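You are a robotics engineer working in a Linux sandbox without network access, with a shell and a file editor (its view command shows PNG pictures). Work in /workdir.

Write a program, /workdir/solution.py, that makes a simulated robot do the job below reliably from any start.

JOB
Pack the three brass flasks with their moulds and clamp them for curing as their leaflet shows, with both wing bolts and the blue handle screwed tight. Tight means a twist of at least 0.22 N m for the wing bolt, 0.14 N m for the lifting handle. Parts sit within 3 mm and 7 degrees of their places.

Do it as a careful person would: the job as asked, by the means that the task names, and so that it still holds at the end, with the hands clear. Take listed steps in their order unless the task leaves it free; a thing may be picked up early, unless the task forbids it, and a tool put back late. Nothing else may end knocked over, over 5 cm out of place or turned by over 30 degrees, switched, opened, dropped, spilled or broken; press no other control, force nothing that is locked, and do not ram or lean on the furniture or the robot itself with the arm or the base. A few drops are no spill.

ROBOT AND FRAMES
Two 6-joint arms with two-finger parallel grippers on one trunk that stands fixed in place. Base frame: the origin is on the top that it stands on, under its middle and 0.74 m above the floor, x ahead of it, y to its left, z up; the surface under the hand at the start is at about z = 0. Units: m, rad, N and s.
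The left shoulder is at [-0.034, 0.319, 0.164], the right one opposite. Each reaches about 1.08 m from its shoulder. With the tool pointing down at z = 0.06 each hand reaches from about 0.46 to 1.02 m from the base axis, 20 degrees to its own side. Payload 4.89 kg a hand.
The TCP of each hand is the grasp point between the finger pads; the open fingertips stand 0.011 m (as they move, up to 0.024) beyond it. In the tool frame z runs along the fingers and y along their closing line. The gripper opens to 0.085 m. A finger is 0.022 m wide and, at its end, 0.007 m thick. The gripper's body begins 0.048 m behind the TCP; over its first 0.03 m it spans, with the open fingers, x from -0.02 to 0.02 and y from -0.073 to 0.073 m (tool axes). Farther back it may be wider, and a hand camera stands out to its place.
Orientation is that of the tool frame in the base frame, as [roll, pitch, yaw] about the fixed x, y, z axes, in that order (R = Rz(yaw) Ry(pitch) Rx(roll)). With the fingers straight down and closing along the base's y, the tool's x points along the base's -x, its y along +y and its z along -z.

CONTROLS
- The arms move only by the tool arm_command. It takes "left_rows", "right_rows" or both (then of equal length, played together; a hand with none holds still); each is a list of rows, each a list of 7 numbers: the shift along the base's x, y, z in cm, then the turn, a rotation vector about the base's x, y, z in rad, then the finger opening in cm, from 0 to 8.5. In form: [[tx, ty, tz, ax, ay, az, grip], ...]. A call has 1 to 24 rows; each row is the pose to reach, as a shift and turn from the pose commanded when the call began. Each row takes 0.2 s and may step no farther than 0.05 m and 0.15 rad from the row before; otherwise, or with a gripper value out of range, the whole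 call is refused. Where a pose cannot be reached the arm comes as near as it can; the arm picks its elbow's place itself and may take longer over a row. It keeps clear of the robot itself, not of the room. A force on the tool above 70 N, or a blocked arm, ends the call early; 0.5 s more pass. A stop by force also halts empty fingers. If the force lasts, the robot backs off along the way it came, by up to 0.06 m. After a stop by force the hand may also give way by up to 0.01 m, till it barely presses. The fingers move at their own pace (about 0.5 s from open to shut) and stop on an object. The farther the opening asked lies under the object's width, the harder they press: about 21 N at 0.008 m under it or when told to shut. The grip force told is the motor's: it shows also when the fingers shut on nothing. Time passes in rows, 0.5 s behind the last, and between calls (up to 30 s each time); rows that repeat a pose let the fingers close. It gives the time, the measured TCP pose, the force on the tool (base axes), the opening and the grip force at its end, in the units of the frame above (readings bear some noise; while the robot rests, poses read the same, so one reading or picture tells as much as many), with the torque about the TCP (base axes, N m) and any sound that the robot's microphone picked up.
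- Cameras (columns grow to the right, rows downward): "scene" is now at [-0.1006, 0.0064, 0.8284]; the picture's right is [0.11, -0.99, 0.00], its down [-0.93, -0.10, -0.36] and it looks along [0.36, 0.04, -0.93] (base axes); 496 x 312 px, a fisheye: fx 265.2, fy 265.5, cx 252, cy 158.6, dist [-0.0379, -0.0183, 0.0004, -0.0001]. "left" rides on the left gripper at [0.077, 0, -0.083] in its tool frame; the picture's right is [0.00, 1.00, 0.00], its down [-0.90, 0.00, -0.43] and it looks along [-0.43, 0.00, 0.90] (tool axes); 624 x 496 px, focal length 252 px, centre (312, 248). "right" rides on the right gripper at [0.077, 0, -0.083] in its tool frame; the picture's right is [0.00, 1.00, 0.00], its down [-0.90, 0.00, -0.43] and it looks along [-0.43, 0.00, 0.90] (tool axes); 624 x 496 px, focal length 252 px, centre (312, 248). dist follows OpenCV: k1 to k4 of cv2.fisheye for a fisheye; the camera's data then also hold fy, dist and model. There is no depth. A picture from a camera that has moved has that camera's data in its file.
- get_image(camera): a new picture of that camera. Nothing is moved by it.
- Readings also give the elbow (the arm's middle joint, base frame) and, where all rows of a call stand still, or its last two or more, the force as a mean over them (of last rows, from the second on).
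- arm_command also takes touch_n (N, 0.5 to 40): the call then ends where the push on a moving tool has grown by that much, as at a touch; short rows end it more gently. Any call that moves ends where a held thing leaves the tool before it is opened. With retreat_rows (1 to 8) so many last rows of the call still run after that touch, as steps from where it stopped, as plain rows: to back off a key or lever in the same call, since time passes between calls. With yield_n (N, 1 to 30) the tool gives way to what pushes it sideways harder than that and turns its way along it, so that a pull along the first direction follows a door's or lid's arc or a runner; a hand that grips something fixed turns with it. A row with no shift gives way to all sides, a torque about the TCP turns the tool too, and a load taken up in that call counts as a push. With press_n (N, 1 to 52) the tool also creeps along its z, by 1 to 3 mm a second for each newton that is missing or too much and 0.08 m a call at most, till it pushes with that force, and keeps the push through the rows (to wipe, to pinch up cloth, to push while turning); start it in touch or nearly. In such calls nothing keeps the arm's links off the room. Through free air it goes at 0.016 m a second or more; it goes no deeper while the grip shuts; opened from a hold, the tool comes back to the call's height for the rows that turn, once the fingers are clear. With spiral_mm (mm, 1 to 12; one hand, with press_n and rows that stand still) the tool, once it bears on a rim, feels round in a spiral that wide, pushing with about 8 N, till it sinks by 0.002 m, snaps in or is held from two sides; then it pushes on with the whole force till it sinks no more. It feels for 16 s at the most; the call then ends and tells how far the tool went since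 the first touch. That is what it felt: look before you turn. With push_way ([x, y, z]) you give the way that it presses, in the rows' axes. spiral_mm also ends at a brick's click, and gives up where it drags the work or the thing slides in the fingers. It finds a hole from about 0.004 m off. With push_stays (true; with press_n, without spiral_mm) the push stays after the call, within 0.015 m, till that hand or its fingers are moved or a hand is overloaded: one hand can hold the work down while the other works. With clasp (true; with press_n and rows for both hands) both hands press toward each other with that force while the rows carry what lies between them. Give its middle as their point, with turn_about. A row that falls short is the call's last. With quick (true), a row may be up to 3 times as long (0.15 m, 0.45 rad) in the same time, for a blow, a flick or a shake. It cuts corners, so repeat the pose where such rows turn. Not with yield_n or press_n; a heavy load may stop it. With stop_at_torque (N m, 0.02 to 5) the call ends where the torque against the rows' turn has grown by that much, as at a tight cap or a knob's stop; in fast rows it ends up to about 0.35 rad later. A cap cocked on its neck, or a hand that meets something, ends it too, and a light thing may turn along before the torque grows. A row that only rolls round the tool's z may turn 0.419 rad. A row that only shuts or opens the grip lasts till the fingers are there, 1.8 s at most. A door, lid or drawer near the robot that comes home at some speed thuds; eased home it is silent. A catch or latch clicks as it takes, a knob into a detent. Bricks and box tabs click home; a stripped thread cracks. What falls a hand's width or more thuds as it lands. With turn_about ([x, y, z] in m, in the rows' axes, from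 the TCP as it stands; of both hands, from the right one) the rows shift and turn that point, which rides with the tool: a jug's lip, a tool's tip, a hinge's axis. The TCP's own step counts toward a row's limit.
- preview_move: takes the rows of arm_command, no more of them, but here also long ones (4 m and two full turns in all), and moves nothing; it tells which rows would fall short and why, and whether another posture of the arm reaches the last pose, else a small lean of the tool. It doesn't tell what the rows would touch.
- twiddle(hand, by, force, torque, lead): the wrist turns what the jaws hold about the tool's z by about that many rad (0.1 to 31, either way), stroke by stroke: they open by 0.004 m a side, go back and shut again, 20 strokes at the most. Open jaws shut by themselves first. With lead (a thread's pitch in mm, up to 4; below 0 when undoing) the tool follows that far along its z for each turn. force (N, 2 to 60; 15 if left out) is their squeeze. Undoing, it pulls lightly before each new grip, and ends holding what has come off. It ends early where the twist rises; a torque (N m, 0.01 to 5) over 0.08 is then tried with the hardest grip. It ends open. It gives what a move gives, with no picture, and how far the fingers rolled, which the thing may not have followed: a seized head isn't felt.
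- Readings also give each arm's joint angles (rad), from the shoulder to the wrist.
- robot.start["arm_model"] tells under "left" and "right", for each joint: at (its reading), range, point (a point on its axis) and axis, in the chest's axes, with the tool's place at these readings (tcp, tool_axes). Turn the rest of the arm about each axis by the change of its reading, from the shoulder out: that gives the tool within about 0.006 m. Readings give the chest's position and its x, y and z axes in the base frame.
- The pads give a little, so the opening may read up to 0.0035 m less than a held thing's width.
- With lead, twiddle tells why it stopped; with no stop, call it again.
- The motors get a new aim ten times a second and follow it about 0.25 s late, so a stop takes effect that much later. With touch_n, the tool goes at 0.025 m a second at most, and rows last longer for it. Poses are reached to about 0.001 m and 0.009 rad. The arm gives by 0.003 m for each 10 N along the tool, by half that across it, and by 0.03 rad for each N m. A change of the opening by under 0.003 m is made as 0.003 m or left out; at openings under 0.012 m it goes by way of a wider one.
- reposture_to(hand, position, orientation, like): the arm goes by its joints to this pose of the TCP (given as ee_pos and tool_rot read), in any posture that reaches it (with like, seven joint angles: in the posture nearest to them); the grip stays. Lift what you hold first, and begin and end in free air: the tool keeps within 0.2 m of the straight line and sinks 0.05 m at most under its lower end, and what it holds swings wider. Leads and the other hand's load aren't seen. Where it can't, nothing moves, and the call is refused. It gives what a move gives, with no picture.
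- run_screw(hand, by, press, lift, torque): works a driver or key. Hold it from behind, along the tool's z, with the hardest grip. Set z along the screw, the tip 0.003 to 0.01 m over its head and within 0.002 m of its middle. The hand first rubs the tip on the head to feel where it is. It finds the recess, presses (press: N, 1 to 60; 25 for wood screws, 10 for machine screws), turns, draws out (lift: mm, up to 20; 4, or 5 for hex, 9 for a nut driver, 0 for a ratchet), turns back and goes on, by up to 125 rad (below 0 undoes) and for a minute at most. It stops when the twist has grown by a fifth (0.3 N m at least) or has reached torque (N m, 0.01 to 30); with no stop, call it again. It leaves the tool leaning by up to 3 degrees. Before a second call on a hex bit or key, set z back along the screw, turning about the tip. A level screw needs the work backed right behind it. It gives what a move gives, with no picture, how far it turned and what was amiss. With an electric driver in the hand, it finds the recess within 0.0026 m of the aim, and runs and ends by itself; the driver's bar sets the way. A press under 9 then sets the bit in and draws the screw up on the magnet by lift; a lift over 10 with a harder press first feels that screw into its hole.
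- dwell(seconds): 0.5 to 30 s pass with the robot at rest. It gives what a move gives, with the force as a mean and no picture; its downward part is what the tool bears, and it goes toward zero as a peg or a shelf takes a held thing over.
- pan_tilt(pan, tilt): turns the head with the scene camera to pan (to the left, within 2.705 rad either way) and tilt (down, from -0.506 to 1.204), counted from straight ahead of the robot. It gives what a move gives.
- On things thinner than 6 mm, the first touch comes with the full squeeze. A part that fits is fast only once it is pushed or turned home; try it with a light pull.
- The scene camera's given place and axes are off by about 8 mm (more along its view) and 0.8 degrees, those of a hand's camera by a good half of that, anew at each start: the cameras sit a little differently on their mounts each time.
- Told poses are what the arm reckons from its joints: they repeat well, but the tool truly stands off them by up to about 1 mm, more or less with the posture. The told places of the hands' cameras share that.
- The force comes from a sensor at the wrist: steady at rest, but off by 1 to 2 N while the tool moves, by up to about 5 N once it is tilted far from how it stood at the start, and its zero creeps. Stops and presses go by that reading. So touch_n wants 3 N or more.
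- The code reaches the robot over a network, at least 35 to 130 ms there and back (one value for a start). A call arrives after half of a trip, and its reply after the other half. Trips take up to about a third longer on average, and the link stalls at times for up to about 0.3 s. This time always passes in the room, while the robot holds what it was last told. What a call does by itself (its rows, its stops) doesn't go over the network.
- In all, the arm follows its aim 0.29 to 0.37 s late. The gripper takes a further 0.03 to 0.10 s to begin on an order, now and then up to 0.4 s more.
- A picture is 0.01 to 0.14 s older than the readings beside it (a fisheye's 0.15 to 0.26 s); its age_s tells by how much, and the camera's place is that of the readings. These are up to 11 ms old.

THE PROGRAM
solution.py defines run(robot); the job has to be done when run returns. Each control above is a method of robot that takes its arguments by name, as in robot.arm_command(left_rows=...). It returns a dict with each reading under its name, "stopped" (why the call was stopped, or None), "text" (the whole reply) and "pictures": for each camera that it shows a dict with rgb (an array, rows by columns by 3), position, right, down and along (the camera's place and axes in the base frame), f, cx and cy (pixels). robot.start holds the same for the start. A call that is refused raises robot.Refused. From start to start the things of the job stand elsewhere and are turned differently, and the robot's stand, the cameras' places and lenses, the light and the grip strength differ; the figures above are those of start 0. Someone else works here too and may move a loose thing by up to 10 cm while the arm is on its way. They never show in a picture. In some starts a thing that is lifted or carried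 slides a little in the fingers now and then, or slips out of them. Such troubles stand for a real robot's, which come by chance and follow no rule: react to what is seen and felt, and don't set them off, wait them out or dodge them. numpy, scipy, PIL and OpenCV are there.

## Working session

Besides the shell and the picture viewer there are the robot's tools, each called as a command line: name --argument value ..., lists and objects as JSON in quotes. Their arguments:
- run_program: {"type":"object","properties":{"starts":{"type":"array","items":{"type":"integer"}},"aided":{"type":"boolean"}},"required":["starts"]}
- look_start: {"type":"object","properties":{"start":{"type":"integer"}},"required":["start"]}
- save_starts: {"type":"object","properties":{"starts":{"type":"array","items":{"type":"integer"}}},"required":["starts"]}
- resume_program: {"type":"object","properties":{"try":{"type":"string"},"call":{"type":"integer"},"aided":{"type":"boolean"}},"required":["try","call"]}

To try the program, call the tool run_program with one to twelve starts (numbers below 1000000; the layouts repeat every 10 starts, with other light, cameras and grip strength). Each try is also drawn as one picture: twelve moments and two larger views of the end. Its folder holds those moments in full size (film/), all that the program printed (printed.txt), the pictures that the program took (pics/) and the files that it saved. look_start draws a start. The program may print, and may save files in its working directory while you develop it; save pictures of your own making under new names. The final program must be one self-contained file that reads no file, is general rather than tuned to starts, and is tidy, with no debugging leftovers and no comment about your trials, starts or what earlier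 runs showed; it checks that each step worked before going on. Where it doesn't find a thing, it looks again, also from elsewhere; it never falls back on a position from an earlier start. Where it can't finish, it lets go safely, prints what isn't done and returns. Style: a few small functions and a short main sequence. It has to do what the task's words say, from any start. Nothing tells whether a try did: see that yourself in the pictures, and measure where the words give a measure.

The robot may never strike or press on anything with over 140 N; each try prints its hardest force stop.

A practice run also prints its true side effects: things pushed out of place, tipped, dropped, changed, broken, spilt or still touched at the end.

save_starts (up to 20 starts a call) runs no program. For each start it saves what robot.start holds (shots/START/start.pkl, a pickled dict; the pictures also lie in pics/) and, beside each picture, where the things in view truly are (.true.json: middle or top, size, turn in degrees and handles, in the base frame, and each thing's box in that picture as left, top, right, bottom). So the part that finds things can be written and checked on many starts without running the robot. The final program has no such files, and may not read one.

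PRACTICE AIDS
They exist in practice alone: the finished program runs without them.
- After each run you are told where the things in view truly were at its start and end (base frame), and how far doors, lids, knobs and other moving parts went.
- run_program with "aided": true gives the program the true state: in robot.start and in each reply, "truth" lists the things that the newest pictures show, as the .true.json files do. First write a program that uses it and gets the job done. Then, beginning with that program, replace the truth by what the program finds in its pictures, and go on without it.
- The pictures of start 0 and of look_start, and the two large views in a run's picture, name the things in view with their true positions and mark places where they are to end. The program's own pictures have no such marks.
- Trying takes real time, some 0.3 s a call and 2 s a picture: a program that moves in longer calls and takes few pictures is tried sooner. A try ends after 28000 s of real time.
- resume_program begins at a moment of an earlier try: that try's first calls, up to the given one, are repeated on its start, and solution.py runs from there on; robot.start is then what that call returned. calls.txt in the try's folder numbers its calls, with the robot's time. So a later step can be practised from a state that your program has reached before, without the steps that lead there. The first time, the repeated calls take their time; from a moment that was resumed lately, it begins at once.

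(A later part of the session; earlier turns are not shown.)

run_program --starts '[5,8,11,12,13,14,15,16,17,18,19,20]' --aided true

```text
start 5: the program ran to its end; ended at 1521 s after 925 calls; force stops 0; side effects: none; picture: runs/028_start5/film.png
truly, at the start (base frame, m): flask clamp base middle [0.265, -0.161, 0.031], turned -86.0 degrees; lower flask half middle [0.207, -0.016, 0.015], turned -77.0 degrees; bridge mould middle [0.313, 0.092, 0.013], turned -88.0 degrees; upper flask half middle [0.23, -0.306, 0.009], turned -92.0 degrees; flask lid middle [0.136, -0.303, 0.006], turned -98.0 degrees; lower flask half middle [0.32, -0.007, 0.015], turned -90.0 degrees; bridge mould middle [0.388, 0.135, 0.013], turned -91.0 degrees; upper flask half middle [0.319, -0.31, 0.009], turned -104.0 degrees; flask lid middle [0.295, -0.427, 0.006], turned -57.0 degrees; lower flask half middle [0.393, 0.005, 0.015], turned -99.0 degrees; bridge mould middle [0.127, -0.008, 0.013], turned -118.0 degrees; upper flask half middle [0.466, -0.072, 0.009], turned -86.0 degrees; flask lid middle [0.457, -0.212, 0.006], turned -98.0 degrees; pressure plate middle [0.361, -0.15, 0.01], turned -74.0 degrees; clamp spring middle [0.472, 0.028, 0.013], turned -88.0 degrees; clamp spring middle [0.467, 0.128, 0.013], turned -101.0 degrees
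truly, at the end (base frame, m): flask clamp base middle [0.265, -0.161, 0.031], turned -87.0 degrees; lower flask half middle [0.265, -0.16, 0.069], turned -87.0 degrees; upper flask half middle [0.265, -0.16, 0.082], turned -87.0 degrees; flask lid middle [0.265, -0.16, 0.051], turned -87.0 degrees; lower flask half middle [0.265, -0.161, 0.112], turned -87.0 degrees; upper flask half middle [0.265, -0.161, 0.039], turned -87.0 degrees; flask lid middle [0.265, -0.161, 0.094], turned -87.0 degrees; lower flask half middle [0.265, -0.161, 0.026], turned -87.0 degrees; upper flask half middle [0.265, -0.161, 0.125], turned -87.0 degrees; flask lid middle [0.265, -0.162, 0.137], turned -88.0 degrees; pressure plate middle [0.264, -0.161, 0.151], turned -86.0 degrees; clamp spring middle [0.268, -0.221, 0.168], turned -82.0 degrees; clamp spring middle [0.261, -0.101, 0.168], turned -95.0 degrees; wing bolt middle [0.261, -0.101, 0.128], turned -58.0 degrees; wing bolt middle [0.268, -0.221, 0.128], turned -67.0 degrees; lifting handle middle [0.264, -0.161, 0.177], turned -54.0 degrees
Looking again: the lid has shifted in the fingers.
Looking again: the lid has shifted in the fingers.
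Looking again: the lid has shifted in the fingers.
Looking again: the lid has shifted in the fingers.
Looking again: the lid has shifted in the fingers.
Looking again: the blue mould does not go into its place.
Looking again: the lid is not between the fingers.
Looking again: the upper half is not between the fingers.
Done.

start 8: the program ran to its end; ended at 1116 s after 681 calls; force stops 0; side effects: none; picture: runs/028_start8/film.png
truly, at the start (base frame, m): flask clamp base middle [0.312, -0.159, 0.031], turned -91.0 degrees; lower flask half middle [0.142, -0.046, 0.015], turned -100.0 degrees; bridge mould middle [0.419, 0.046, 0.013], turned -84.0 degrees; upper flask half middle [0.191, -0.273, 0.009], turned -60.0 degrees; flask lid middle [0.266, -0.429, 0.006], turned -92.0 degrees; lower flask half middle [0.22, -0.022, 0.015], turned -99.0 degrees; bridge mould middle [0.41, 0.134, 0.013], turned -77.0 degrees; upper flask half middle [0.325, -0.297, 0.009], turned -86.0 degrees; flask lid middle [0.405, -0.405, 0.006], turned -98.0 degrees; lower flask half middle [0.396, -0.05, 0.015], turned -89.0 degrees; bridge mould middle [0.22, 0.085, 0.013], turned -68.0 degrees; upper flask half middle [0.472, -0.063, 0.009], turned -87.0 degrees; flask lid middle [0.48, -0.214, 0.006], turned -82.0 degrees; pressure plate middle [0.4, -0.188, 0.01], turned -96.0 degrees; clamp spring middle [0.501, 0.013, 0.013], turned -79.0 degrees; clamp spring middle [0.488, 0.099, 0.013], turned -100.0 degrees
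truly, at the end (base frame, m): flask clamp base middle [0.312, -0.159, 0.031], turned -91.0 degrees; lower flask half middle [0.312, -0.159, 0.026], turned -91.0 degrees; upper flask half middle [0.312, -0.16, 0.082], turned -91.0 degrees; flask lid middle [0.312, -0.159, 0.094], turned -91.0 degrees; lower flask half middle [0.312, -0.159, 0.069], turned -91.0 degrees; upper flask half middle [0.312, -0.159, 0.039], turned -91.0 degrees; flask lid middle [0.312, -0.158, 0.051], turned -91.0 degrees; lower flask half middle [0.313, -0.159, 0.112], turned -91.0 degrees; upper flask half middle [0.312, -0.16, 0.125], turned -91.0 degrees; flask lid middle [0.313, -0.159, 0.137], turned -91.0 degrees; pressure plate middle [0.312, -0.158, 0.151], turned -91.0 degrees; clamp spring middle [0.311, -0.218, 0.168], turned -76.0 degrees; clamp spring middle [0.314, -0.098, 0.168], turned -101.0 degrees; wing bolt middle [0.313, -0.099, 0.128], turned -54.0 degrees; wing bolt middle [0.311, -0.219, 0.128], turned -84.0 degrees; lifting handle middle [0.312, -0.158, 0.177], turned -97.0 degrees
Looking again: the yellow mould is not between the fingers.
Looking again: the upper half is not between the fingers.
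Done.

start 11: the program ran to its end; ended at 1002 s after 640 calls; force stops 0; side effects: none; picture: runs/028_start11/film.png
truly, at the start (base frame, m): flask clamp base middle [0.268, -0.152, 0.031], turned -92.0 degrees; lower flask half middle [0.18, -0.043, 0.015], turned -93.0 degrees; bridge mould middle [0.329, 0.103, 0.013], turned -98.0 degrees; upper flask half middle [0.142, -0.266, 0.009], turned -108.0 degrees; flask lid middle [0.242, -0.438, 0.006], turned -111.0 degrees; lower flask half middle [0.266, -0.003, 0.015], turned -78.0 degrees; bridge mould middle [0.403, 0.129, 0.013], turned -107.0 degrees; upper flask half middle [0.347, -0.329, 0.009], turned -98.0 degrees; flask lid middle [0.367, -0.461, 0.006], turned -75.0 degrees; lower flask half middle [0.394, 0.005, 0.015], turned -86.0 degrees; bridge mould middle [0.164, 0.087, 0.013], turned -69.0 degrees; upper flask half middle [0.462, -0.081, 0.009], turned -89.0 degrees; flask lid middle [0.465, -0.217, 0.006], turned -77.0 degrees; pressure plate middle [0.364, -0.148, 0.01], turned -97.0 degrees; clamp spring middle [0.473, 0.013, 0.013], turned -81.0 degrees; clamp spring middle [0.494, 0.081, 0.013], turned -112.0 degrees
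truly, at the end (base frame, m): flask clamp base middle [0.268, -0.152, 0.031], turned -92.0 degrees; lower flask half middle [0.268, -0.152, 0.112], turned -92.0 degrees; upper flask half middle [0.268, -0.152, 0.039], turned -92.0 degrees; flask lid middle [0.268, -0.152, 0.051], turned -92.0 degrees; lower flask half middle [0.268, -0.152, 0.026], turned -92.0 degrees; upper flask half middle [0.268, -0.153, 0.082], turned -93.0 degrees; flask lid middle [0.268, -0.153, 0.094], turned -92.0 degrees; lower flask half middle [0.268, -0.153, 0.069], turned -92.0 degrees; upper flask half middle [0.268, -0.153, 0.125], turned -92.0 degrees; flask lid middle [0.268, -0.153, 0.137], turned -92.0 degrees; pressure plate middle [0.268, -0.152, 0.151], turned -92.0 degrees; clamp spring middle [0.266, -0.213, 0.168], turned -82.0 degrees; clamp spring middle [0.27, -0.093, 0.168], turned -114.0 degrees; wing bolt middle [0.27, -0.092, 0.128], turned -57.0 degrees; wing bolt middle [0.266, -0.212, 0.128], turned -62.0 degrees; lifting handle middle [0.268, -0.152, 0.177], turned -93.0 degrees
Looking again: the pink mould is not between the fingers.
Done.

start 12: the program ran to its end; ended at 1015 s after 624 calls; force stops 0; side effects: none; picture: runs/028_start12/film.png
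truly, at the start (base frame, m): flask clamp base middle [0.254, -0.151, 0.031], turned -108.0 degrees; lower flask half middle [0.24, 0.003, 0.015], turned -110.0 degrees; bridge mould middle [0.344, 0.12, 0.013], turned -96.0 degrees; upper flask half middle [0.251, -0.294, 0.009], turned -88.0 degrees; flask lid middle [0.141, -0.298, 0.006], turned -113.0 degrees; lower flask half middle [0.343, 0.007, 0.015], turned -92.0 degrees; bridge mould middle [0.408, 0.122, 0.013], turned -74.0 degrees; upper flask half middle [0.331, -0.321, 0.009], turned -102.0 degrees; flask lid middle [0.227, -0.454, 0.006], turned -119.0 degrees; lower flask half middle [0.408, -0.005, 0.015], turned -89.0 degrees; bridge mould middle [0.147, 0.037, 0.013], turned -100.0 degrees; upper flask half middle [0.477, -0.086, 0.009], turned -91.0 degrees; flask lid middle [0.472, -0.234, 0.006], turned -92.0 degrees; pressure plate middle [0.41, -0.198, 0.01], turned -89.0 degrees; clamp spring middle [0.413, -0.088, 0.013], turned -83.0 degrees; clamp spring middle [0.483, 0.072, 0.013], turned -71.0 degrees
truly, at the end (base frame, m): flask clamp base middle [0.254, -0.151, 0.031], turned -107.0 degrees; lower flask half middle [0.255, -0.152, 0.112], turned -108.0 degrees; upper flask half middle [0.255, -0.151, 0.039], turned -108.0 degrees; flask lid middle [0.255, -0.152, 0.094], turned -108.0 degrees; lower flask half middle [0.255, -0.151, 0.026], turned -108.0 degrees; upper flask half middle [0.255, -0.152, 0.125], turned -108.0 degrees; flask lid middle [0.255, -0.151, 0.051], turned -109.0 degrees; lower flask half middle [0.255, -0.152, 0.069], turned -108.0 degrees; upper flask half middle [0.255, -0.152, 0.082], turned -108.0 degrees; flask lid middle [0.256, -0.151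, 0.137], turned -108.0 degrees; pressure plate middle [0.254, -0.151, 0.151], turned -107.0 degrees; clamp spring middle [0.237, -0.208, 0.168], turned -71.0 degrees; clamp spring middle [0.272, -0.094, 0.168], turned -57.0 degrees; wing bolt middle [0.272, -0.093, 0.128], turned -81.0 degrees; wing bolt middle [0.236, -0.208, 0.128], turned -85.0 degrees; lifting handle middle [0.254, -0.151, 0.177], turned -107.0 degrees
Done.

start 13: the program ran to its end; ended at 1102 s after 677 calls; force stops 0; side effects: none; picture: runs/028_start13/film.png
truly, at the start (base frame, m): flask clamp base middle [0.286, -0.16, 0.031], turned -92.0 degrees; lower flask half middle [0.192, -0.033, 0.015], turned -111.0 degrees; bridge mould middle [0.341, 0.121, 0.013], turned -77.0 degrees; upper flask half middle [0.129, -0.171, 0.009], turned -87.0 degrees; flask lid middle [0.229, -0.435, 0.006], turned -83.0 degrees; lower flask half middle [0.276, -0.011, 0.015], turned -83.0 degrees; bridge mould middle [0.409, 0.107, 0.013], turned -101.0 degrees; upper flask half middle [0.367, -0.319, 0.009], turned -57.0 degrees; flask lid middle [0.33, -0.446, 0.006], turned -75.0 degrees; lower flask half middle [0.389, 0.003, 0.015], turned -93.0 degrees; bridge mould middle [0.237, 0.145, 0.013], turned -74.0 degrees; upper flask half middle [0.487, -0.098, 0.009], turned -90.0 degrees; flask lid middle [0.486, -0.222, 0.006], turned -91.0 degrees; pressure plate middle [0.409, -0.17, 0.01], turned -87.0 degrees; clamp spring middle [0.454, -0.014, 0.013], turned -90.0 degrees; clamp spring middle [0.453, 0.031, 0.013], turned -82.0 degrees
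truly, at the end (base frame, m): flask clamp base middle [0.286, -0.16, 0.031], turned -92.0 degrees; lower flask half middle [0.287, -0.16, 0.069], turned -93.0 degrees; upper flask half middle [0.286, -0.16, 0.082], turned -93.0 degrees; flask lid middle [0.286, -0.161, 0.137], turned -94.0 degrees; lower flask half middle [0.287, -0.161, 0.026], turned -92.0 degrees; upper flask half middle [0.287, -0.161, 0.039], turned -92.0 degrees; flask lid middle [0.287, -0.16, 0.051], turned -92.0 degrees; lower flask half middle [0.286, -0.161, 0.112], turned -94.0 degrees; upper flask half middle [0.286, -0.162, 0.125], turned -94.0 degrees; flask lid middle [0.286, -0.16, 0.094], turned -93.0 degrees; pressure plate middle [0.286, -0.16, 0.151], turned -92.0 degrees; clamp spring middle [0.283, -0.22, 0.168], turned -79.0 degrees; clamp spring middle [0.288, -0.101, 0.168], turned -83.0 degrees; wing bolt middle [0.289, -0.1, 0.128], turned -64.0 degrees; wing bolt middle [0.284, -0.22, 0.128], turned -80.0 degrees; lifting handle middle [0.286, -0.16, 0.177], turned -103.0 degrees
Looking again: the lid had to be slid out of a cramped place.
Looking again: the wing bolt is not between the fingers.
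Done.

start 14: the program ran to its end; ended at 885 s after 515 calls; force stops 0; side effects: none; picture: runs/028_start14/film.png
truly, at the start (base frame, m): flask clamp base middle [0.258, -0.157, 0.031], turned -91.0 degrees; lower flask half middle [0.161, -0.101, 0.015], turned -90.0 degrees; bridge mould middle [0.439, 0.028, 0.013], turned -80.0 degrees; upper flask half middle [0.185, -0.312, 0.009], turned -84.0 degrees; flask lid middle [0.261, -0.456, 0.006], turned -97.0 degrees; lower flask half middle [0.253, 0.006, 0.015], turned -88.0 degrees; bridge mould middle [0.409, 0.109, 0.013], turned -89.0 degrees; upper flask half middle [0.334, -0.312, 0.009], turned -91.0 degrees; flask lid middle [0.345, -0.451, 0.006], turned -92.0 degrees; lower flask half middle [0.365, 0.004, 0.015], turned -99.0 degrees; bridge mould middle [0.168, 0.08, 0.013], turned -96.0 degrees; upper flask half middle [0.46, -0.119, 0.009], turned -88.0 degrees; flask lid middle [0.483, -0.229, 0.006], turned -90.0 degrees; pressure plate middle [0.384, -0.153, 0.01], turned -96.0 degrees; clamp spring middle [0.446, -0.035, 0.013], turned -92.0 degrees; clamp spring middle [0.462, 0.133, 0.013], turned -78.0 degrees
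truly, at the end (base frame, m): flask clamp base middle [0.258, -0.157, 0.031], turned -91.0 degrees; lower flask half middle [0.257, -0.157, 0.112], turned -90.0 degrees; upper flask half middle [0.258, -0.157, 0.039], turned -91.0 degrees; flask lid middle [0.257, -0.157, 0.051], turned -91.0 degrees; lower flask half middle [0.258, -0.157, 0.026], turned -91.0 degrees; upper flask half middle [0.258, -0.157, 0.125], turned -90.0 degrees; flask lid middle [0.258, -0.157, 0.094], turned -91.0 degrees; lower flask half middle [0.258, -0.158, 0.069], turned -92.0 degrees; upper flask half middle [0.258, -0.157, 0.082], turned -91.0 degrees; flask lid middle [0.258, -0.157, 0.137], turned -88.0 degrees; pressure plate middle [0.416, -0.387, 0.044], turned -120.0 degrees; clamp spring middle [0.386, -0.439, 0.061], turned -132.0 degrees; clamp spring middle [0.445, -0.334, 0.061], turned -85.0 degrees; wing bolt middle [0.401, -0.358, 0.081], turned 74.0 degrees; wing bolt middle [0.491, -0.414, 0.081], turned 60.0 degrees; lifting handle middle [0.443, -0.465, 0.03], turned 58.0 degrees
Looking again: the upper half is not between the fingers.
Looking again: the pink mould does not go into its place.
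Looking again: the pressure plate is not where it should be.
Looking again: the pressure plate is not where it should be.
Looking again: the pressure plate is not where it should be.
Looking again: the pressure plate is not where it should be.
Looking again: the pressure plate is not where it should be.
Looking again: the pressure plate is not where it should be.
Looking again: the pressure plate is not where it should be.
Looking again: the pressure plate is not where it should be.
Stopped: too many mishaps in one step. Not in place: handle, wing bolt, wing bolt. In place but not tight: nothing.

start 15: the program ran to its end; ended at 1194 s after 731 calls; force stops 0; side effects: none; picture: runs/028_start15/film.png
truly, at the start (base frame, m): flask clamp base middle [0.265, -0.161, 0.031], turned -86.0 degrees; lower flask half middle [0.207, -0.016, 0.015], turned -77.0 degrees; bridge mould middle [0.313, 0.092, 0.013], turned -88.0 degrees; upper flask half middle [0.23, -0.306, 0.009], turned -92.0 degrees; flask lid middle [0.136, -0.303, 0.006], turned -98.0 degrees; lower flask half middle [0.32, -0.007, 0.015], turned -90.0 degrees; bridge mould middle [0.388, 0.135, 0.013], turned -91.0 degrees; upper flask half middle [0.319, -0.31, 0.009], turned -104.0 degrees; flask lid middle [0.295, -0.427, 0.006], turned -57.0 degrees; lower flask half middle [0.393, 0.005, 0.015], turned -99.0 degrees; bridge mould middle [0.127, -0.008, 0.013], turned -118.0 degrees; upper flask half middle [0.466, -0.072, 0.009], turned -86.0 degrees; flask lid middle [0.457, -0.212, 0.006], turned -98.0 degrees; pressure plate middle [0.361, -0.15, 0.01], turned -74.0 degrees; clamp spring middle [0.472, 0.028, 0.013], turned -88.0 degrees; clamp spring middle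 [0.467, 0.128, 0.013], turned -101.0 degrees
truly, at the end (base frame, m): flask clamp base middle [0.265, -0.161, 0.031], turned -86.0 degrees; lower flask half middle [0.265, -0.161, 0.069], turned -87.0 degrees; upper flask half middle [0.265, -0.161, 0.082], turned -87.0 degrees; flask lid middle [0.265, -0.161, 0.051], turned -86.0 degrees; lower flask half middle [0.265, -0.161, 0.112], turned -87.0 degrees; upper flask half middle [0.265, -0.161, 0.039], turned -86.0 degrees; flask lid middle [0.265, -0.161, 0.137], turned -86.0 degrees; lower flask half middle [0.265, -0.161, 0.026], turned -86.0 degrees; upper flask half middle [0.266, -0.161, 0.125], turned -87.0 degrees; flask lid middle [0.264, -0.162, 0.094], turned -87.0 degrees; pressure plate middle [0.264, -0.161, 0.151], turned -86.0 degrees; clamp spring middle [0.26, -0.101, 0.168], turned -95.0 degrees; clamp spring middle [0.268, -0.221, 0.168], turned -92.0 degrees; wing bolt middle [0.261, -0.101, 0.128], turned -57.0 degrees; wing bolt middle [0.269, -0.22, 0.128], turned -63.0 degrees; lifting handle middle [0.264, -0.161, 0.177], turned -44.0 degrees
Looking again: the lid has shifted in the fingers.
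Looking again: the lid has shifted in the fingers.
Looking again: the lid is not between the fingers.
Done.

start 16: the program ran to its end; ended at 1366 s after 810 calls; force stops 0; side effects: none; picture: runs/028_start16/film.png
truly, at the start (base frame, m): flask clamp base middle [0.286, -0.361, 0.031], turned -80.0 degrees; lower flask half middle [0.18, -0.294, 0.015], turned -97.0 degrees; bridge mould middle [0.325, -0.092, 0.013], turned -106.0 degrees; upper flask half middle [0.192, -0.491, 0.009], turned -86.0 degrees; flask lid middle [0.18, -0.648, 0.006], turned -74.0 degrees; lower flask half middle [0.281, -0.205, 0.015], turned -104.0 degrees; bridge mould middle [0.442, -0.088, 0.013], turned -96.0 degrees; upper flask half middle [0.277, -0.511, 0.009], turned -84.0 degrees; flask lid middle [0.308, -0.626, 0.006], turned -101.0 degrees; lower flask half middle [0.384, -0.199, 0.015], turned -88.0 degrees; bridge mould middle [0.15, -0.17, 0.013], turned -109.0 degrees; upper flask half middle [0.473, -0.291, 0.009], turned -90.0 degrees; flask lid middle [0.488, -0.413, 0.006], turned -84.0 degrees; pressure plate middle [0.399, -0.361, 0.01], turned -87.0 degrees; clamp spring middle [0.476, -0.209, 0.013], turned -98.0 degrees; clamp spring middle [0.467, -0.163, 0.013], turned -82.0 degrees
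truly, at the end (base frame, m): flask clamp base middle [0.286, -0.361, 0.031], turned -80.0 degrees; lower flask half middle [0.285, -0.361, 0.069], turned -80.0 degrees; upper flask half middle [0.285, -0.362, 0.125], turned -80.0 degrees; flask lid middle [0.286, -0.362, 0.051], turned -80.0 degrees; lower flask half middle [0.286, -0.362, 0.026], turned -81.0 degrees; upper flask half middle [0.286, -0.362, 0.039], turned -81.0 degrees; flask lid middle [0.285, -0.363, 0.094], turned -80.0 degrees; lower flask half middle [0.285, -0.362, 0.112], turned -80.0 degrees; upper flask half middle [0.285, -0.362, 0.082], turned -80.0 degrees; flask lid middle [0.285, -0.362, 0.137], turned -80.0 degrees; pressure plate middle [0.285, -0.362, 0.151], turned -80.0 degrees; clamp spring middle [0.296, -0.42, 0.168], turned -95.0 degrees; clamp spring middle [0.274, -0.302, 0.168], turned -75.0 degrees; wing bolt middle [0.275, -0.302, 0.128], turned -56.0 degrees; wing bolt middle [0.296, -0.42, 0.127], turned -101.0 degrees; lifting handle middle [0.285, -0.362, 0.177], turned -95.0 degrees
Looking again: the lower half is not where it should be.
Looking again: the upper half had to be slid out of a cramped place.
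Looking again: the wing bolt is not where it should be.
Looking again: there is no room to take the spring.
Looking again: the wing bolt is not where it should be.
Looking again: the wing bolt is not where it should be.
Looking again: the wing bolt is not where it should be.
Done.

start 17: the program ran to its end; ended at 1282 s after 747 calls; force stops 0; side effects: none; picture: runs/028_start17/film.png
truly, at the start (base frame, m): flask clamp base middle [0.297, -0.155, 0.031], turned -77.0 degrees; lower flask half middle [0.118, -0.056, 0.015], turned -64.0 degrees; bridge mould middle [0.364, 0.131, 0.013], turned -87.0 degrees; upper flask half middle [0.175, -0.325, 0.009], turned -119.0 degrees; flask lid middle [0.209, -0.465, 0.006], turned -109.0 degrees; lower flask half middle [0.327, 0.001, 0.015], turned -113.0 degrees; bridge mould middle [0.433, 0.114, 0.013], turned -95.0 degrees; upper flask half middle [0.307, -0.313, 0.009], turned -84.0 degrees; flask lid middle [0.317, -0.428, 0.006], turned -108.0 degrees; lower flask half middle [0.415, -0.004, 0.015], turned -88.0 degrees; bridge mould middle [0.206, 0.126, 0.013], turned -73.0 degrees; upper flask half middle [0.475, -0.109, 0.009], turned -89.0 degrees; flask lid middle [0.465, -0.226, 0.006], turned -93.0 degrees; pressure plate middle [0.398, -0.194, 0.01], turned -95.0 degrees; clamp spring middle [0.48, -0.018, 0.013], turned -124.0 degrees; clamp spring middle [0.479, 0.035, 0.013], turned -86.0 degrees
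truly, at the end (base frame, m): flask clamp base middle [0.297, -0.155, 0.031], turned -78.0 degrees; lower flask half middle [0.297, -0.155, 0.026], turned -78.0 degrees; upper flask half middle [0.297, -0.154, 0.039], turned -77.0 degrees; flask lid middle [0.298, -0.154, 0.137], turned -79.0 degrees; lower flask half middle [0.298, -0.155, 0.069], turned -78.0 degrees; upper flask half middle [0.299, -0.153, 0.125], turned -79.0 degrees; flask lid middle [0.297, -0.154, 0.051], turned -78.0 degrees; lower flask half middle [0.299, -0.153, 0.112], turned -78.0 degrees; upper flask half middle [0.297, -0.155, 0.082], turned -78.0 degrees; flask lid middle [0.298, -0.154, 0.094], turned -78.0 degrees; pressure plate middle [0.298, -0.155, 0.151], turned -77.0 degrees; clamp spring middle [0.31, -0.214, 0.168], turned -95.0 degrees; clamp spring middle [0.284, -0.096, 0.168], turned -72.0 degrees; wing bolt middle [0.284, -0.096, 0.128], turned -42.0 degrees; wing bolt middle [0.31, -0.213, 0.128], turned -47.0 degrees; lifting handle middle [0.298, -0.155, 0.177], turned -62.0 degrees
Looking again: the lid had to be slid out of a cramped place.
Looking again: the spring is not where it should be.
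Looking again: the wing bolt is not between the fingers.
Done.

start 18: the program ran to its end; ended at 1450 s after 775 calls; force stops 0; side effects: none; picture: runs/028_start18/film.png
truly, at the start (base frame, m): flask clamp base middle [0.312, -0.159, 0.031], turned -91.0 degrees; lower flask half middle [0.142, -0.046, 0.015], turned -100.0 degrees; bridge mould middle [0.419, 0.046, 0.013], turned -84.0 degrees; upper flask half middle [0.191, -0.273, 0.009], turned -60.0 degrees; flask lid middle [0.266, -0.429, 0.006], turned -92.0 degrees; lower flask half middle [0.22, -0.022, 0.015], turned -99.0 degrees; bridge mould middle [0.41, 0.134, 0.013], turned -77.0 degrees; upper flask half middle [0.325, -0.297, 0.009], turned -86.0 degrees; flask lid middle [0.405, -0.405, 0.006], turned -98.0 degrees; lower flask half middle [0.396, -0.05, 0.015], turned -89.0 degrees; bridge mould middle [0.22, 0.085, 0.013], turned -68.0 degrees; upper flask half middle [0.472, -0.063, 0.009], turned -87.0 degrees; flask lid middle [0.48, -0.214, 0.006], turned -82.0 degrees; pressure plate middle [0.4, -0.188, 0.01], turned -96.0 degrees; clamp spring middle [0.501, 0.013, 0.013], turned -79.0 degrees; clamp spring middle [0.488, 0.099, 0.013], turned -100.0 degrees
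truly, at the end (base frame, m): flask clamp base middle [0.312, -0.159, 0.031], turned -91.0 degrees; lower flask half middle [0.312, -0.16, 0.026], turned -91.0 degrees; upper flask half middle [0.312, -0.159, 0.039], turned -91.0 degrees; flask lid middle [0.311, -0.16, 0.137], turned -87.0 degrees; lower flask half middle [0.312, -0.16, 0.069], turned -92.0 degrees; upper flask half middle [0.312, -0.16, 0.082], turned -92.0 degrees; lower flask half middle [0.312, -0.16, 0.112], turned -90.0 degrees; upper flask half middle [0.312, -0.16, 0.125], turned -89.0 degrees; flask lid middle [0.312, -0.16, 0.094], turned -92.0 degrees; pressure plate middle [0.311, -0.159, 0.151], turned -82.0 degrees; clamp spring middle [0.318, -0.218, 0.168], turned -71.0 degrees; clamp spring middle [0.303, -0.099, 0.168], turned -87.0 degrees; wing bolt middle [0.489, -0.202, 0.008], turned 146.0 degrees; wing bolt middle [0.476, -0.42, 0.081], turned -10.0 degrees; lifting handle middle [0.311, -0.159, 0.177], turned -90.0 degrees; bolt rack middle [0.488, -0.368, 0.017], turned -100.0 degrees
Looking again: the wing bolt does not go into its place.
Looking again: the left arm fell short.
Looking again: the left arm fell short.
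Looking again: the wing bolt is not to be found.
Looking again: the wing bolt is not to be found.
Looking again: the wing bolt is not to be found.
Looking again: the wing bolt is not to be found.
Looking again: the wing bolt is not to be found.
Stopped: too many mishaps in one step. Not in place: wing bolt, wing bolt. In place but not tight: nothing.

start 19: the program ran to its end; ended at 1138 s after 705 calls; force stops 0; side effects: none; picture: runs/028_start19/film.png
truly, at the start (base frame, m): flask clamp base middle [0.263, -0.154, 0.031], turned -100.0 degrees; lower flask half middle [0.142, -0.019, 0.015], turned -98.0 degrees; bridge mould middle [0.311, 0.116, 0.013], turned -80.0 degrees; upper flask half middle [0.198, -0.314, 0.009], turned -103.0 degrees; flask lid middle [0.216, -0.447, 0.006], turned -114.0 degrees; lower flask half middle [0.278, 0.0, 0.015], turned -77.0 degrees; bridge mould middle [0.42, 0.116, 0.013], turned -102.0 degrees; upper flask half middle [0.309, -0.311, 0.009], turned -91.0 degrees; flask lid middle [0.313, -0.44, 0.006], turned -99.0 degrees; lower flask half middle [0.383, 0.0, 0.015], turned -78.0 degrees; bridge mould middle [0.184, 0.111, 0.013], turned -57.0 degrees; upper flask half middle [0.471, -0.157, 0.009], turned -96.0 degrees; flask lid middle [0.491, -0.278, 0.006], turned -87.0 degrees; pressure plate middle [0.4, -0.143, 0.01], turned -84.0 degrees; clamp spring middle [0.511, -0.065, 0.013], turned -83.0 degrees; clamp spring middle [0.453, -0.031, 0.013], turned -62.0 degrees
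truly, at the end (base frame, m): flask clamp base middle [0.263, -0.154, 0.031], turned -99.0 degrees; lower flask half middle [0.264, -0.153, 0.026], turned -100.0 degrees; upper flask half middle [0.264, -0.153, 0.039], turned -100.0 degrees; flask lid middle [0.263, -0.154, 0.051], turned -100.0 degrees; lower flask half middle [0.263, -0.155, 0.069], turned -100.0 degrees; upper flask half middle [0.263, -0.155, 0.082], turned -100.0 degrees; flask lid middle [0.264, -0.155, 0.094], turned -100.0 degrees; lower flask half middle [0.264, -0.155, 0.112], turned -101.0 degrees; upper flask half middle [0.264, -0.156, 0.125], turned -101.0 degrees; flask lid middle [0.264, -0.155, 0.137], turned -101.0 degrees; pressure plate middle [0.263, -0.154, 0.151], turned -100.0 degrees; clamp spring middle [0.273, -0.095, 0.168], turned -96.0 degrees; clamp spring middle [0.253, -0.213, 0.168], turned -76.0 degrees; wing bolt middle [0.272, -0.095, 0.135], turned -9.0 degrees; wing bolt middle [0.253, -0.213, 0.135], turned -9.0 degrees; lifting handle middle [0.263, -0.154, 0.177], turned -99.0 degrees
Looking again: the wing bolt is not where it should be.
Looking again: the wing bolt is not where it should be.
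Looking again: the wing bolt is not where it should be.
Looking again: the wing bolt is not where it should be.
Looking again: the wing bolt is not where it should be.
Looking again: the wing bolt is not where it should be.
Looking again: there is no room to take the spring.
Looking again: there is no room to take the spring.
Looking again: there is no room to take the spring.
Looking again: there is no room to take the spring.
Looking again: there is no room to take the spring.
Looking again: there is no room to take the spring.
Looking again: there is no room to take the spring.
Looking again: there is no room to take the spring.
Stopped: too many mishaps in one step. Not in place: spring. In place but not tight: wing bolt, wing bolt.

start 20: the program ran to its end; ended at 1134 s after 693 calls; force stops 0; side effects: none; picture: runs/028_start20/film.png
truly, at the start (base frame, m): flask clamp base middle [0.289, -0.143, 0.031], turned -95.0 degrees; lower flask half middle [0.129, -0.122, 0.015], turned -56.0 degrees; bridge mould middle [0.326, 0.129, 0.013], turned -81.0 degrees; upper flask half middle [0.178, -0.299, 0.009], turned -56.0 degrees; flask lid middle [0.228, -0.459, 0.006], turned -81.0 degrees; lower flask half middle [0.349, 0.005, 0.015], turned -83.0 degrees; bridge mould middle [0.407, 0.123, 0.013], turned -104.0 degrees; upper flask half middle [0.281, -0.317, 0.009], turned -99.0 degrees; flask lid middle [0.355, -0.468, 0.006], turned -68.0 degrees; lower flask half middle [0.419, -0.003, 0.015], turned -90.0 degrees; bridge mould middle [0.163, 0.111, 0.013], turned -114.0 degrees; upper flask half middle [0.495, -0.095, 0.009], turned -83.0 degrees; flask lid middle [0.457, -0.214, 0.006], turned -79.0 degrees;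 pressure plate middle [0.376, -0.156, 0.01], turned -96.0 degrees; clamp spring middle [0.478, 0.027, 0.013], turned -68.0 degrees; clamp spring middle [0.479, 0.126, 0.013], turned -75.0 degrees
truly, at the end (base frame, m): flask clamp base middle [0.289, -0.142, 0.031], turned -94.0 degrees; lower flask half middle [0.289, -0.143, 0.069], turned -95.0 degrees; upper flask half middle [0.288, -0.143, 0.039], turned -94.0 degrees; flask lid middle [0.288, -0.143, 0.051], turned -95.0 degrees; lower flask half middle [0.288, -0.143, 0.112], turned -95.0 degrees; upper flask half middle [0.288, -0.143, 0.125], turned -95.0 degrees; flask lid middle [0.289, -0.143, 0.094], turned -95.0 degrees; lower flask half middle [0.289, -0.142, 0.026], turned -94.0 degrees; upper flask half middle [0.288, -0.143, 0.082], turned -95.0 degrees; flask lid middle [0.288, -0.142, 0.137], turned -95.0 degrees; pressure plate middle [0.289, -0.142, 0.151], turned -94.0 degrees; clamp spring middle [0.292, -0.083, 0.168], turned -70.0 degrees; clamp spring middle [0.285, -0.202, 0.168], turned -71.0 degrees; wing bolt middle [0.293, -0.082, 0.128], turned -57.0 degrees; wing bolt middle [0.285, -0.202, 0.128], turned -82.0 degrees; lifting handle middle [0.289, -0.142, 0.177], turned -102.0 degrees
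Looking again: the lower half is not between the fingers.
Looking again: the lower half is not between the fingers.
Done.
```

```bash
cd /workdir/runs; grep -n "" 028_start14/log.txt | sed -n '95,175p' | cut -c1-230
```

```text
95: 195  348.7 == pink mould
96: 197  351.8 refit 0.5 pink mould+0 s 0.70 moved [ 0.1 -0.2 -0.5] err [-0.5  0.4  0. ] yaw -0.6 tilt 0
97: 201  358.9 take pink mould left cost 0.7 tilt -8 aside 0 w 0.0384 g 39.8
98: 204  363.0 sight_load pink mould s 0.79/0.83 slid [ 0.1 -0.  -0.  -0.  -0. ] (free [ 0.2  0.  -0.7]) err [-0.4 -0.5 -0.4] yaw -0.1 tilt 0
99: 204  363.0 refit 0.3 base+9 s 0.67 moved [-0.2 -0.3 -0.5] err [-0.5  0.1  0.2] yaw -0.3 tilt 0
100: 206  367.6 set_down left False miss [ 0.5 -0.3  2.6 -0.1  0.  -0. ] F [0.2 0.1 0.5]
101: 209  370.1 sight_load pink mould s 0.51/0.84 slid [ 0.5  0.2 -0.  -0.  -0. ] (free [ 0.3 -2.2 -1.2]) err [-0.6  0.3  2.2] yaw 0.4 tilt 1
102: 209  370.1 refit 0.3 base+9 s 0.67 moved [-0.1  0.1 -0. ] err [-0.7  0.1  0.2] yaw -0.3 tilt 0
103: 211  374.7 set_down left False miss [ 0.4 -0.3  2.5 -0.1  0.   0. ] F [ 0.3 -0.5  0.3]
104: 214  377.2 sight_load pink mould s 0.53/0.85 slid [ 0.1  0.1 -0.  -0.  -0. ] (free [-0.3 -2.3 -1. ]) err [-0.9  0.9  2.4] yaw 0.4 tilt 0
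105: 214  377.2 refit 0.3 base+9 s 0.67 moved [0.1 0.2 0.1] err [-0.6  0.3  0.2] yaw -0.2 tilt 0
106: 216  381.7 set_down left False miss [ 0.1 -0.5  2.4 -0.1 -0.  -0.1] F [0.1 0.  0.9]
107: 219  384.2 sight_load pink mould s 0.51/0.84 slid [ 0.1 -0.  -0.  -0.  -0. ] (free [-0.5 -2.3 -0.6]) err [-0.9  1.2  2. ] yaw 0.4 tilt 0
108: 219  384.2 refit 0.3 base+9 s 0.67 moved [-0.1 -0.1 -0.2] err [-0.7  0.3  0.2] yaw -0.5 tilt 0
109: 221  388.8 set_down left False miss [ 0.6 -0.2  2.4 -0.  -0.1  0.2] F [0.5 0.1 1.2]
110: 224  391.3 sight_load pink mould s 0.49/0.82 slid [ 0.  -0.1 -0.   0.  -0. ] (free [-0.6 -2.3 -0.5]) err [-0.8  0.7  1.9] yaw 0.5 tilt 0
111: 224  391.3 refit 0.3 base+9 s 0.69 moved [-0.1  0.1  0.1] err [-0.8  0.4  0.2] yaw -0.4 tilt 0
112: 226  395.8 set_down left False miss [-0.2 -0.2  2.  -0.  -0.  -0.3] F [0.1 0.6 1. ]
113: 229  398.4 sight_load pink mould s 0.50/0.83 slid [ 0. -0. -0.  0. -0.] (free [-0.5 -2.2 -0.5]) err [-0.9  1.   2.9] yaw 0.1 tilt 0
114: 229  398.4 refit 0.3 base+9 s 0.68 moved [ 0.1 -0.3  0.1] err [-0.7  0.   0.2] yaw -0.3 tilt 0
115: 231  402.9 set_down left False miss [-0.2  0.2  2.3  0.1 -0.1  0.2] F [-0.2  0.3  1.1]
116: 232  404.0 insert  pink mould  FAILED the pink mould does not go into its place
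117: 232  404.0 == recover
118: 238  414.4 put_back left 
119: 258  443.0 refit 0.3 base+9 s 0.56 moved [ 0.3 -0.   0.4] err [-0.2 -0.1  0.2] yaw 0.3 tilt 0
120: 258  443.0 recognise 9 views, missing []
121: 258  443.0 recover [('handl', [446.0, -410.0, 27.0], 0)]
122: 258  443.0 == pink mould
123: 260  454.2 refit 0.5 pink mould+0 s 0.77 moved [ 0.4 -0.5 -0.1] err [-0.5 -0.5  0. ] yaw -0.1 tilt 0
124: 264  461.3 take pink mould left cost 0.8 tilt -0 aside 0 w 0.0384 g 40.5
125: 267  465.2 sight_load pink mould s 0.79/0.81 slid [-0.1  0.  -0.   0.  -0. ] (free [ 0.   0.1 -0.3]) err [ 0.1  0.2 -0.2] yaw 0.1 tilt 0
126: 267  465.2 refit 0.3 base+9 s 0.62 moved [-0.1  0.2 -0.2] err [-0.4  0.1  0.2] yaw 0.1 tilt 0
127: 269  469.8 set_down left True miss [ 0.  -0.3  0.1  0.2  0.   0.3] F [0.6 0.3 0.4]
128: 272  472.4 refit 0.3 base+9 s 0.64 moved [ 0.1  0.2 -0.1] err [-0.3  0.3  0.2] yaw 0.0 tilt 0
129: 272  472.4 refit 0.4 pink mould+0 s 0.70 moved [-0.2 -0.4  0.1] err [-0.7  0.3  0.1] yaw -0.2 tilt 0
130: 272  472.4 insert pink mould on seat [-0.3 -0.6  0.1] on base [ -0.4  -1.  179.8]
131: 272  472.4 == upper half
132: 274  475.0 refit 0.5 upper half+0 s 0.77 moved [-0.   0.2 -0.3] err [-0.5 -0.2 -0. ] yaw -0.4 tilt 0
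133: 278  482.2 take upper half left cost 0.0 tilt -0 aside 0 w 0.0479 g 40.2
134: 281  485.8 sight_load upper half s 0.69/0.77 slid [ 0.5  0.1 -0.   0.  -0. ] (free [-0.1 -0.9  0.5]) err [-0.3  0.6  0.4] yaw -0.1 tilt 0
135: 281  485.8 refit 0.3 base+10 s 0.60 moved [-0.2 -0.1 -0.1] err [-0.5  0.1  0.2] yaw -0.1 tilt 0
136: 283  490.4 set_down left True miss [ 0.2 -0.3  0.1 -0.2 -0.2 -0.1] F [ 0.4  0.3 -2.2]
137: 286  493.0 refit 0.3 base+10 s 0.64 moved [ 0.1  0.  -0. ] err [-0.3  0.2  0.2] yaw -0.1 tilt 0
138: 286  493.0 refit 0.4 upper half+0 s 0.71 moved [ 0.2 -0.6 -0. ] err [-0.5  0.1  0.1] yaw 0.6 tilt 0
139: 286  493.0 insert upper half on seat [ 0.1 -0.6 -0. ] on base [ -0.1  -1.1 179.7]
140: 286  493.0 == lid
141: 288  495.9 refit 0.5 lid+0 s 0.81 moved [-0.3  0.2 -0.1] err [ 0.1 -0.   0. ] yaw -0.2 tilt 0
142: 292  503.0 take lid left cost 0.0 tilt -0 aside 0 w 0.0479 g 40.6
143: 294  505.9 sight_load lid s 0.76/0.78 slid [ 0.1  0.1 -0.   0.  -0. ] (free [-0.1 -0.4  0.3]) err [-0.2 -0.5 -0.1] yaw -0.2 tilt 0
144: 294  505.9 refit 0.3 base+11 s 0.60 moved [-0.  -0.   0.2] err [-0.4  0.1  0.2] yaw 0.1 tilt 0
145: 296  510.4 set_down left True miss [ 0.5 -0.8  0.3 -0.   0.1 -0.1] F [ 0.4  0.1 -2.9]
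146: 299  513.0 refit 0.3 base+11 s 0.55 moved [-0.2  0.1 -0.4] err [-0.6  0.2  0.2] yaw -0.3 tilt 0
147: 299  513.0 refit 0.4 lid+0 s 0.81 moved [ 0.5 -0.5 -0.2] err [0.1 0.3 0.2] yaw -0.2 tilt 0
148: 299  513.0 insert lid on seat [ 0.8 -0.5  0.2] on base [   0.7   -1.  -180. ]
149: 299  513.0 == pressure plate
150: 302  516.7 refit 0.5 pressure plate+0 s 0.75 moved [-0.1 -0.1 -0.1] err [-0.7 -0.1 -0. ] yaw -0.2 tilt 0
151: 306  523.8 take pressure plate left cost 0.1 tilt -0 aside 0 w 0.0381 g 40.5
152: 309  527.8 sight_load pressure plate s 0.65/0.70 slid [ 0.2  0.1 -0.   0.  -0. ] (free [ 0.2 -0.1 -0.3]) err [-0.9  0.3 -0.3] yaw -0.3 tilt 0
153: 309  527.8 refit 0.3 base+12 s 0.67 moved [-0.4 -0.1 -0.1] err [-1.   0.1  0.2] yaw -0.3 tilt 0
154: 311  532.8 set_down left True miss [-0.2 -0.1  0.3  0.1  0.   0. ] F [ 0.3 -0.1 -2.6]
155: 314  535.4 refit 0.3 base+12 s 0.77 moved [ 0.1 -0.5  0.1] err [-0.9 -0.4  0.2] yaw -0.2 tilt 0
156: 314  535.4 refit 0.4 pressure plate+0 s 0.78 moved [-0.4 -0.1 -0.1] err [-0.1  0.7 -0.8] yaw -0.4 tilt 0
157: 314  535.4 insert pressure plate on seat [-0.5  0.4 -0.2] on base [ -0.2   0.1 179.8]
158: 314  535.4 == spring
159: 316  538.3 refit 0.5 spring+0 s 0.97 moved [-0.2  0.2  1.5] err [-0.4  0.4 -0.5] yaw 6.1 tilt 0
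160: 320  544.8 take spring left cost 0.0 tilt -0 aside 0 w 0.0207 g 32.4
161: 322  547.9 sight_load spring s 0.74/0.74 slid [-0.1  0.2 -0.   0.   0. ] (free [-0.  0.  0.]) err [-0.1  0.3 -0.4] yaw 6.7 tilt 0
162: 322  547.9 refit 0.3 pressure plate+0 s 0.78 moved [ 0.1 -0.3  0. ] err [ 0.1  0.4 -0.8] yaw -0.3 tilt 0
163: 325  555.4    ! left stopped in row 2 (left hand): it sank and bears again, or is held from two sides; the commanded pose is now the measured one ['the left tool went since the first touch: [-0.0007, 0.0014, -0.0059]'] [0.0, 
164: 325  555.4 set_down left True miss [-0.2  1.   0.1 -0.  -0.1  0. ] F [0.  0.  0.3]
165: 328  558.0 refit 0.3 pressure plate+0 s 0.79 moved [-0.1  1.3  0. ] err [-0.   1.7 -0.8] yaw -0.3 tilt 0
166: 328  558.0 refit 0.4 spring+0 s 0.94 moved [-0.1  1.1 -1.6] err [-0.5  0.5 -0.3] yaw 5.1 tilt 0
167: 328  558.0 insert spring on seat [-0.1 -0.2 -1.6] on base [ -1.6 -59.1 178.2]
168: 328  558.0 == spring
169: 331  566.2 refit 0.5 spring+0 s 0.87 moved [ 0.8 -0.3  1.4] err [-0.  -0.1 -0.5] yaw 18.4 tilt 0
170: 335  573.4 take spring left cost 1.6 tilt 8 aside 0 w 0.0190 g 40.7
171: 338  584.8 sight_load spring s 0.55/0.41 slid [-0.   0.1  2.8 -0.   0. ] (free [-0.   2.8  0. ]) err [ 0.5 -0.4 -0.3] yaw 23.0 tilt 1
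172: 338  584.8 refit 0.3 pressure plate+1 s 0.73 moved [-0.2 -0.3 -0. ] err [-0.2  1.3 -0.8] yaw -0.3 tilt 0
173: 341  592.0    ! left stopped in row 2 (left hand): it sank and bears again, or is held from two sides; the commanded pose is now the measured one ['the left tool went since the first touch: [-0.0005, -0.0008, -0.0059]'] [0.1,
174: 341  592.0 set_down left True miss [-0.2 -0.8  0.6  0.2 -0.1 -0.2] F [0.1 0.1 0.3]
175: 344  594.6 refit 0.3 pressure plate+1 s 0.76 moved [-0.1  0.3  0.5] err [-0.4  1.7 -0.8] yaw 0.2 tilt 0
```

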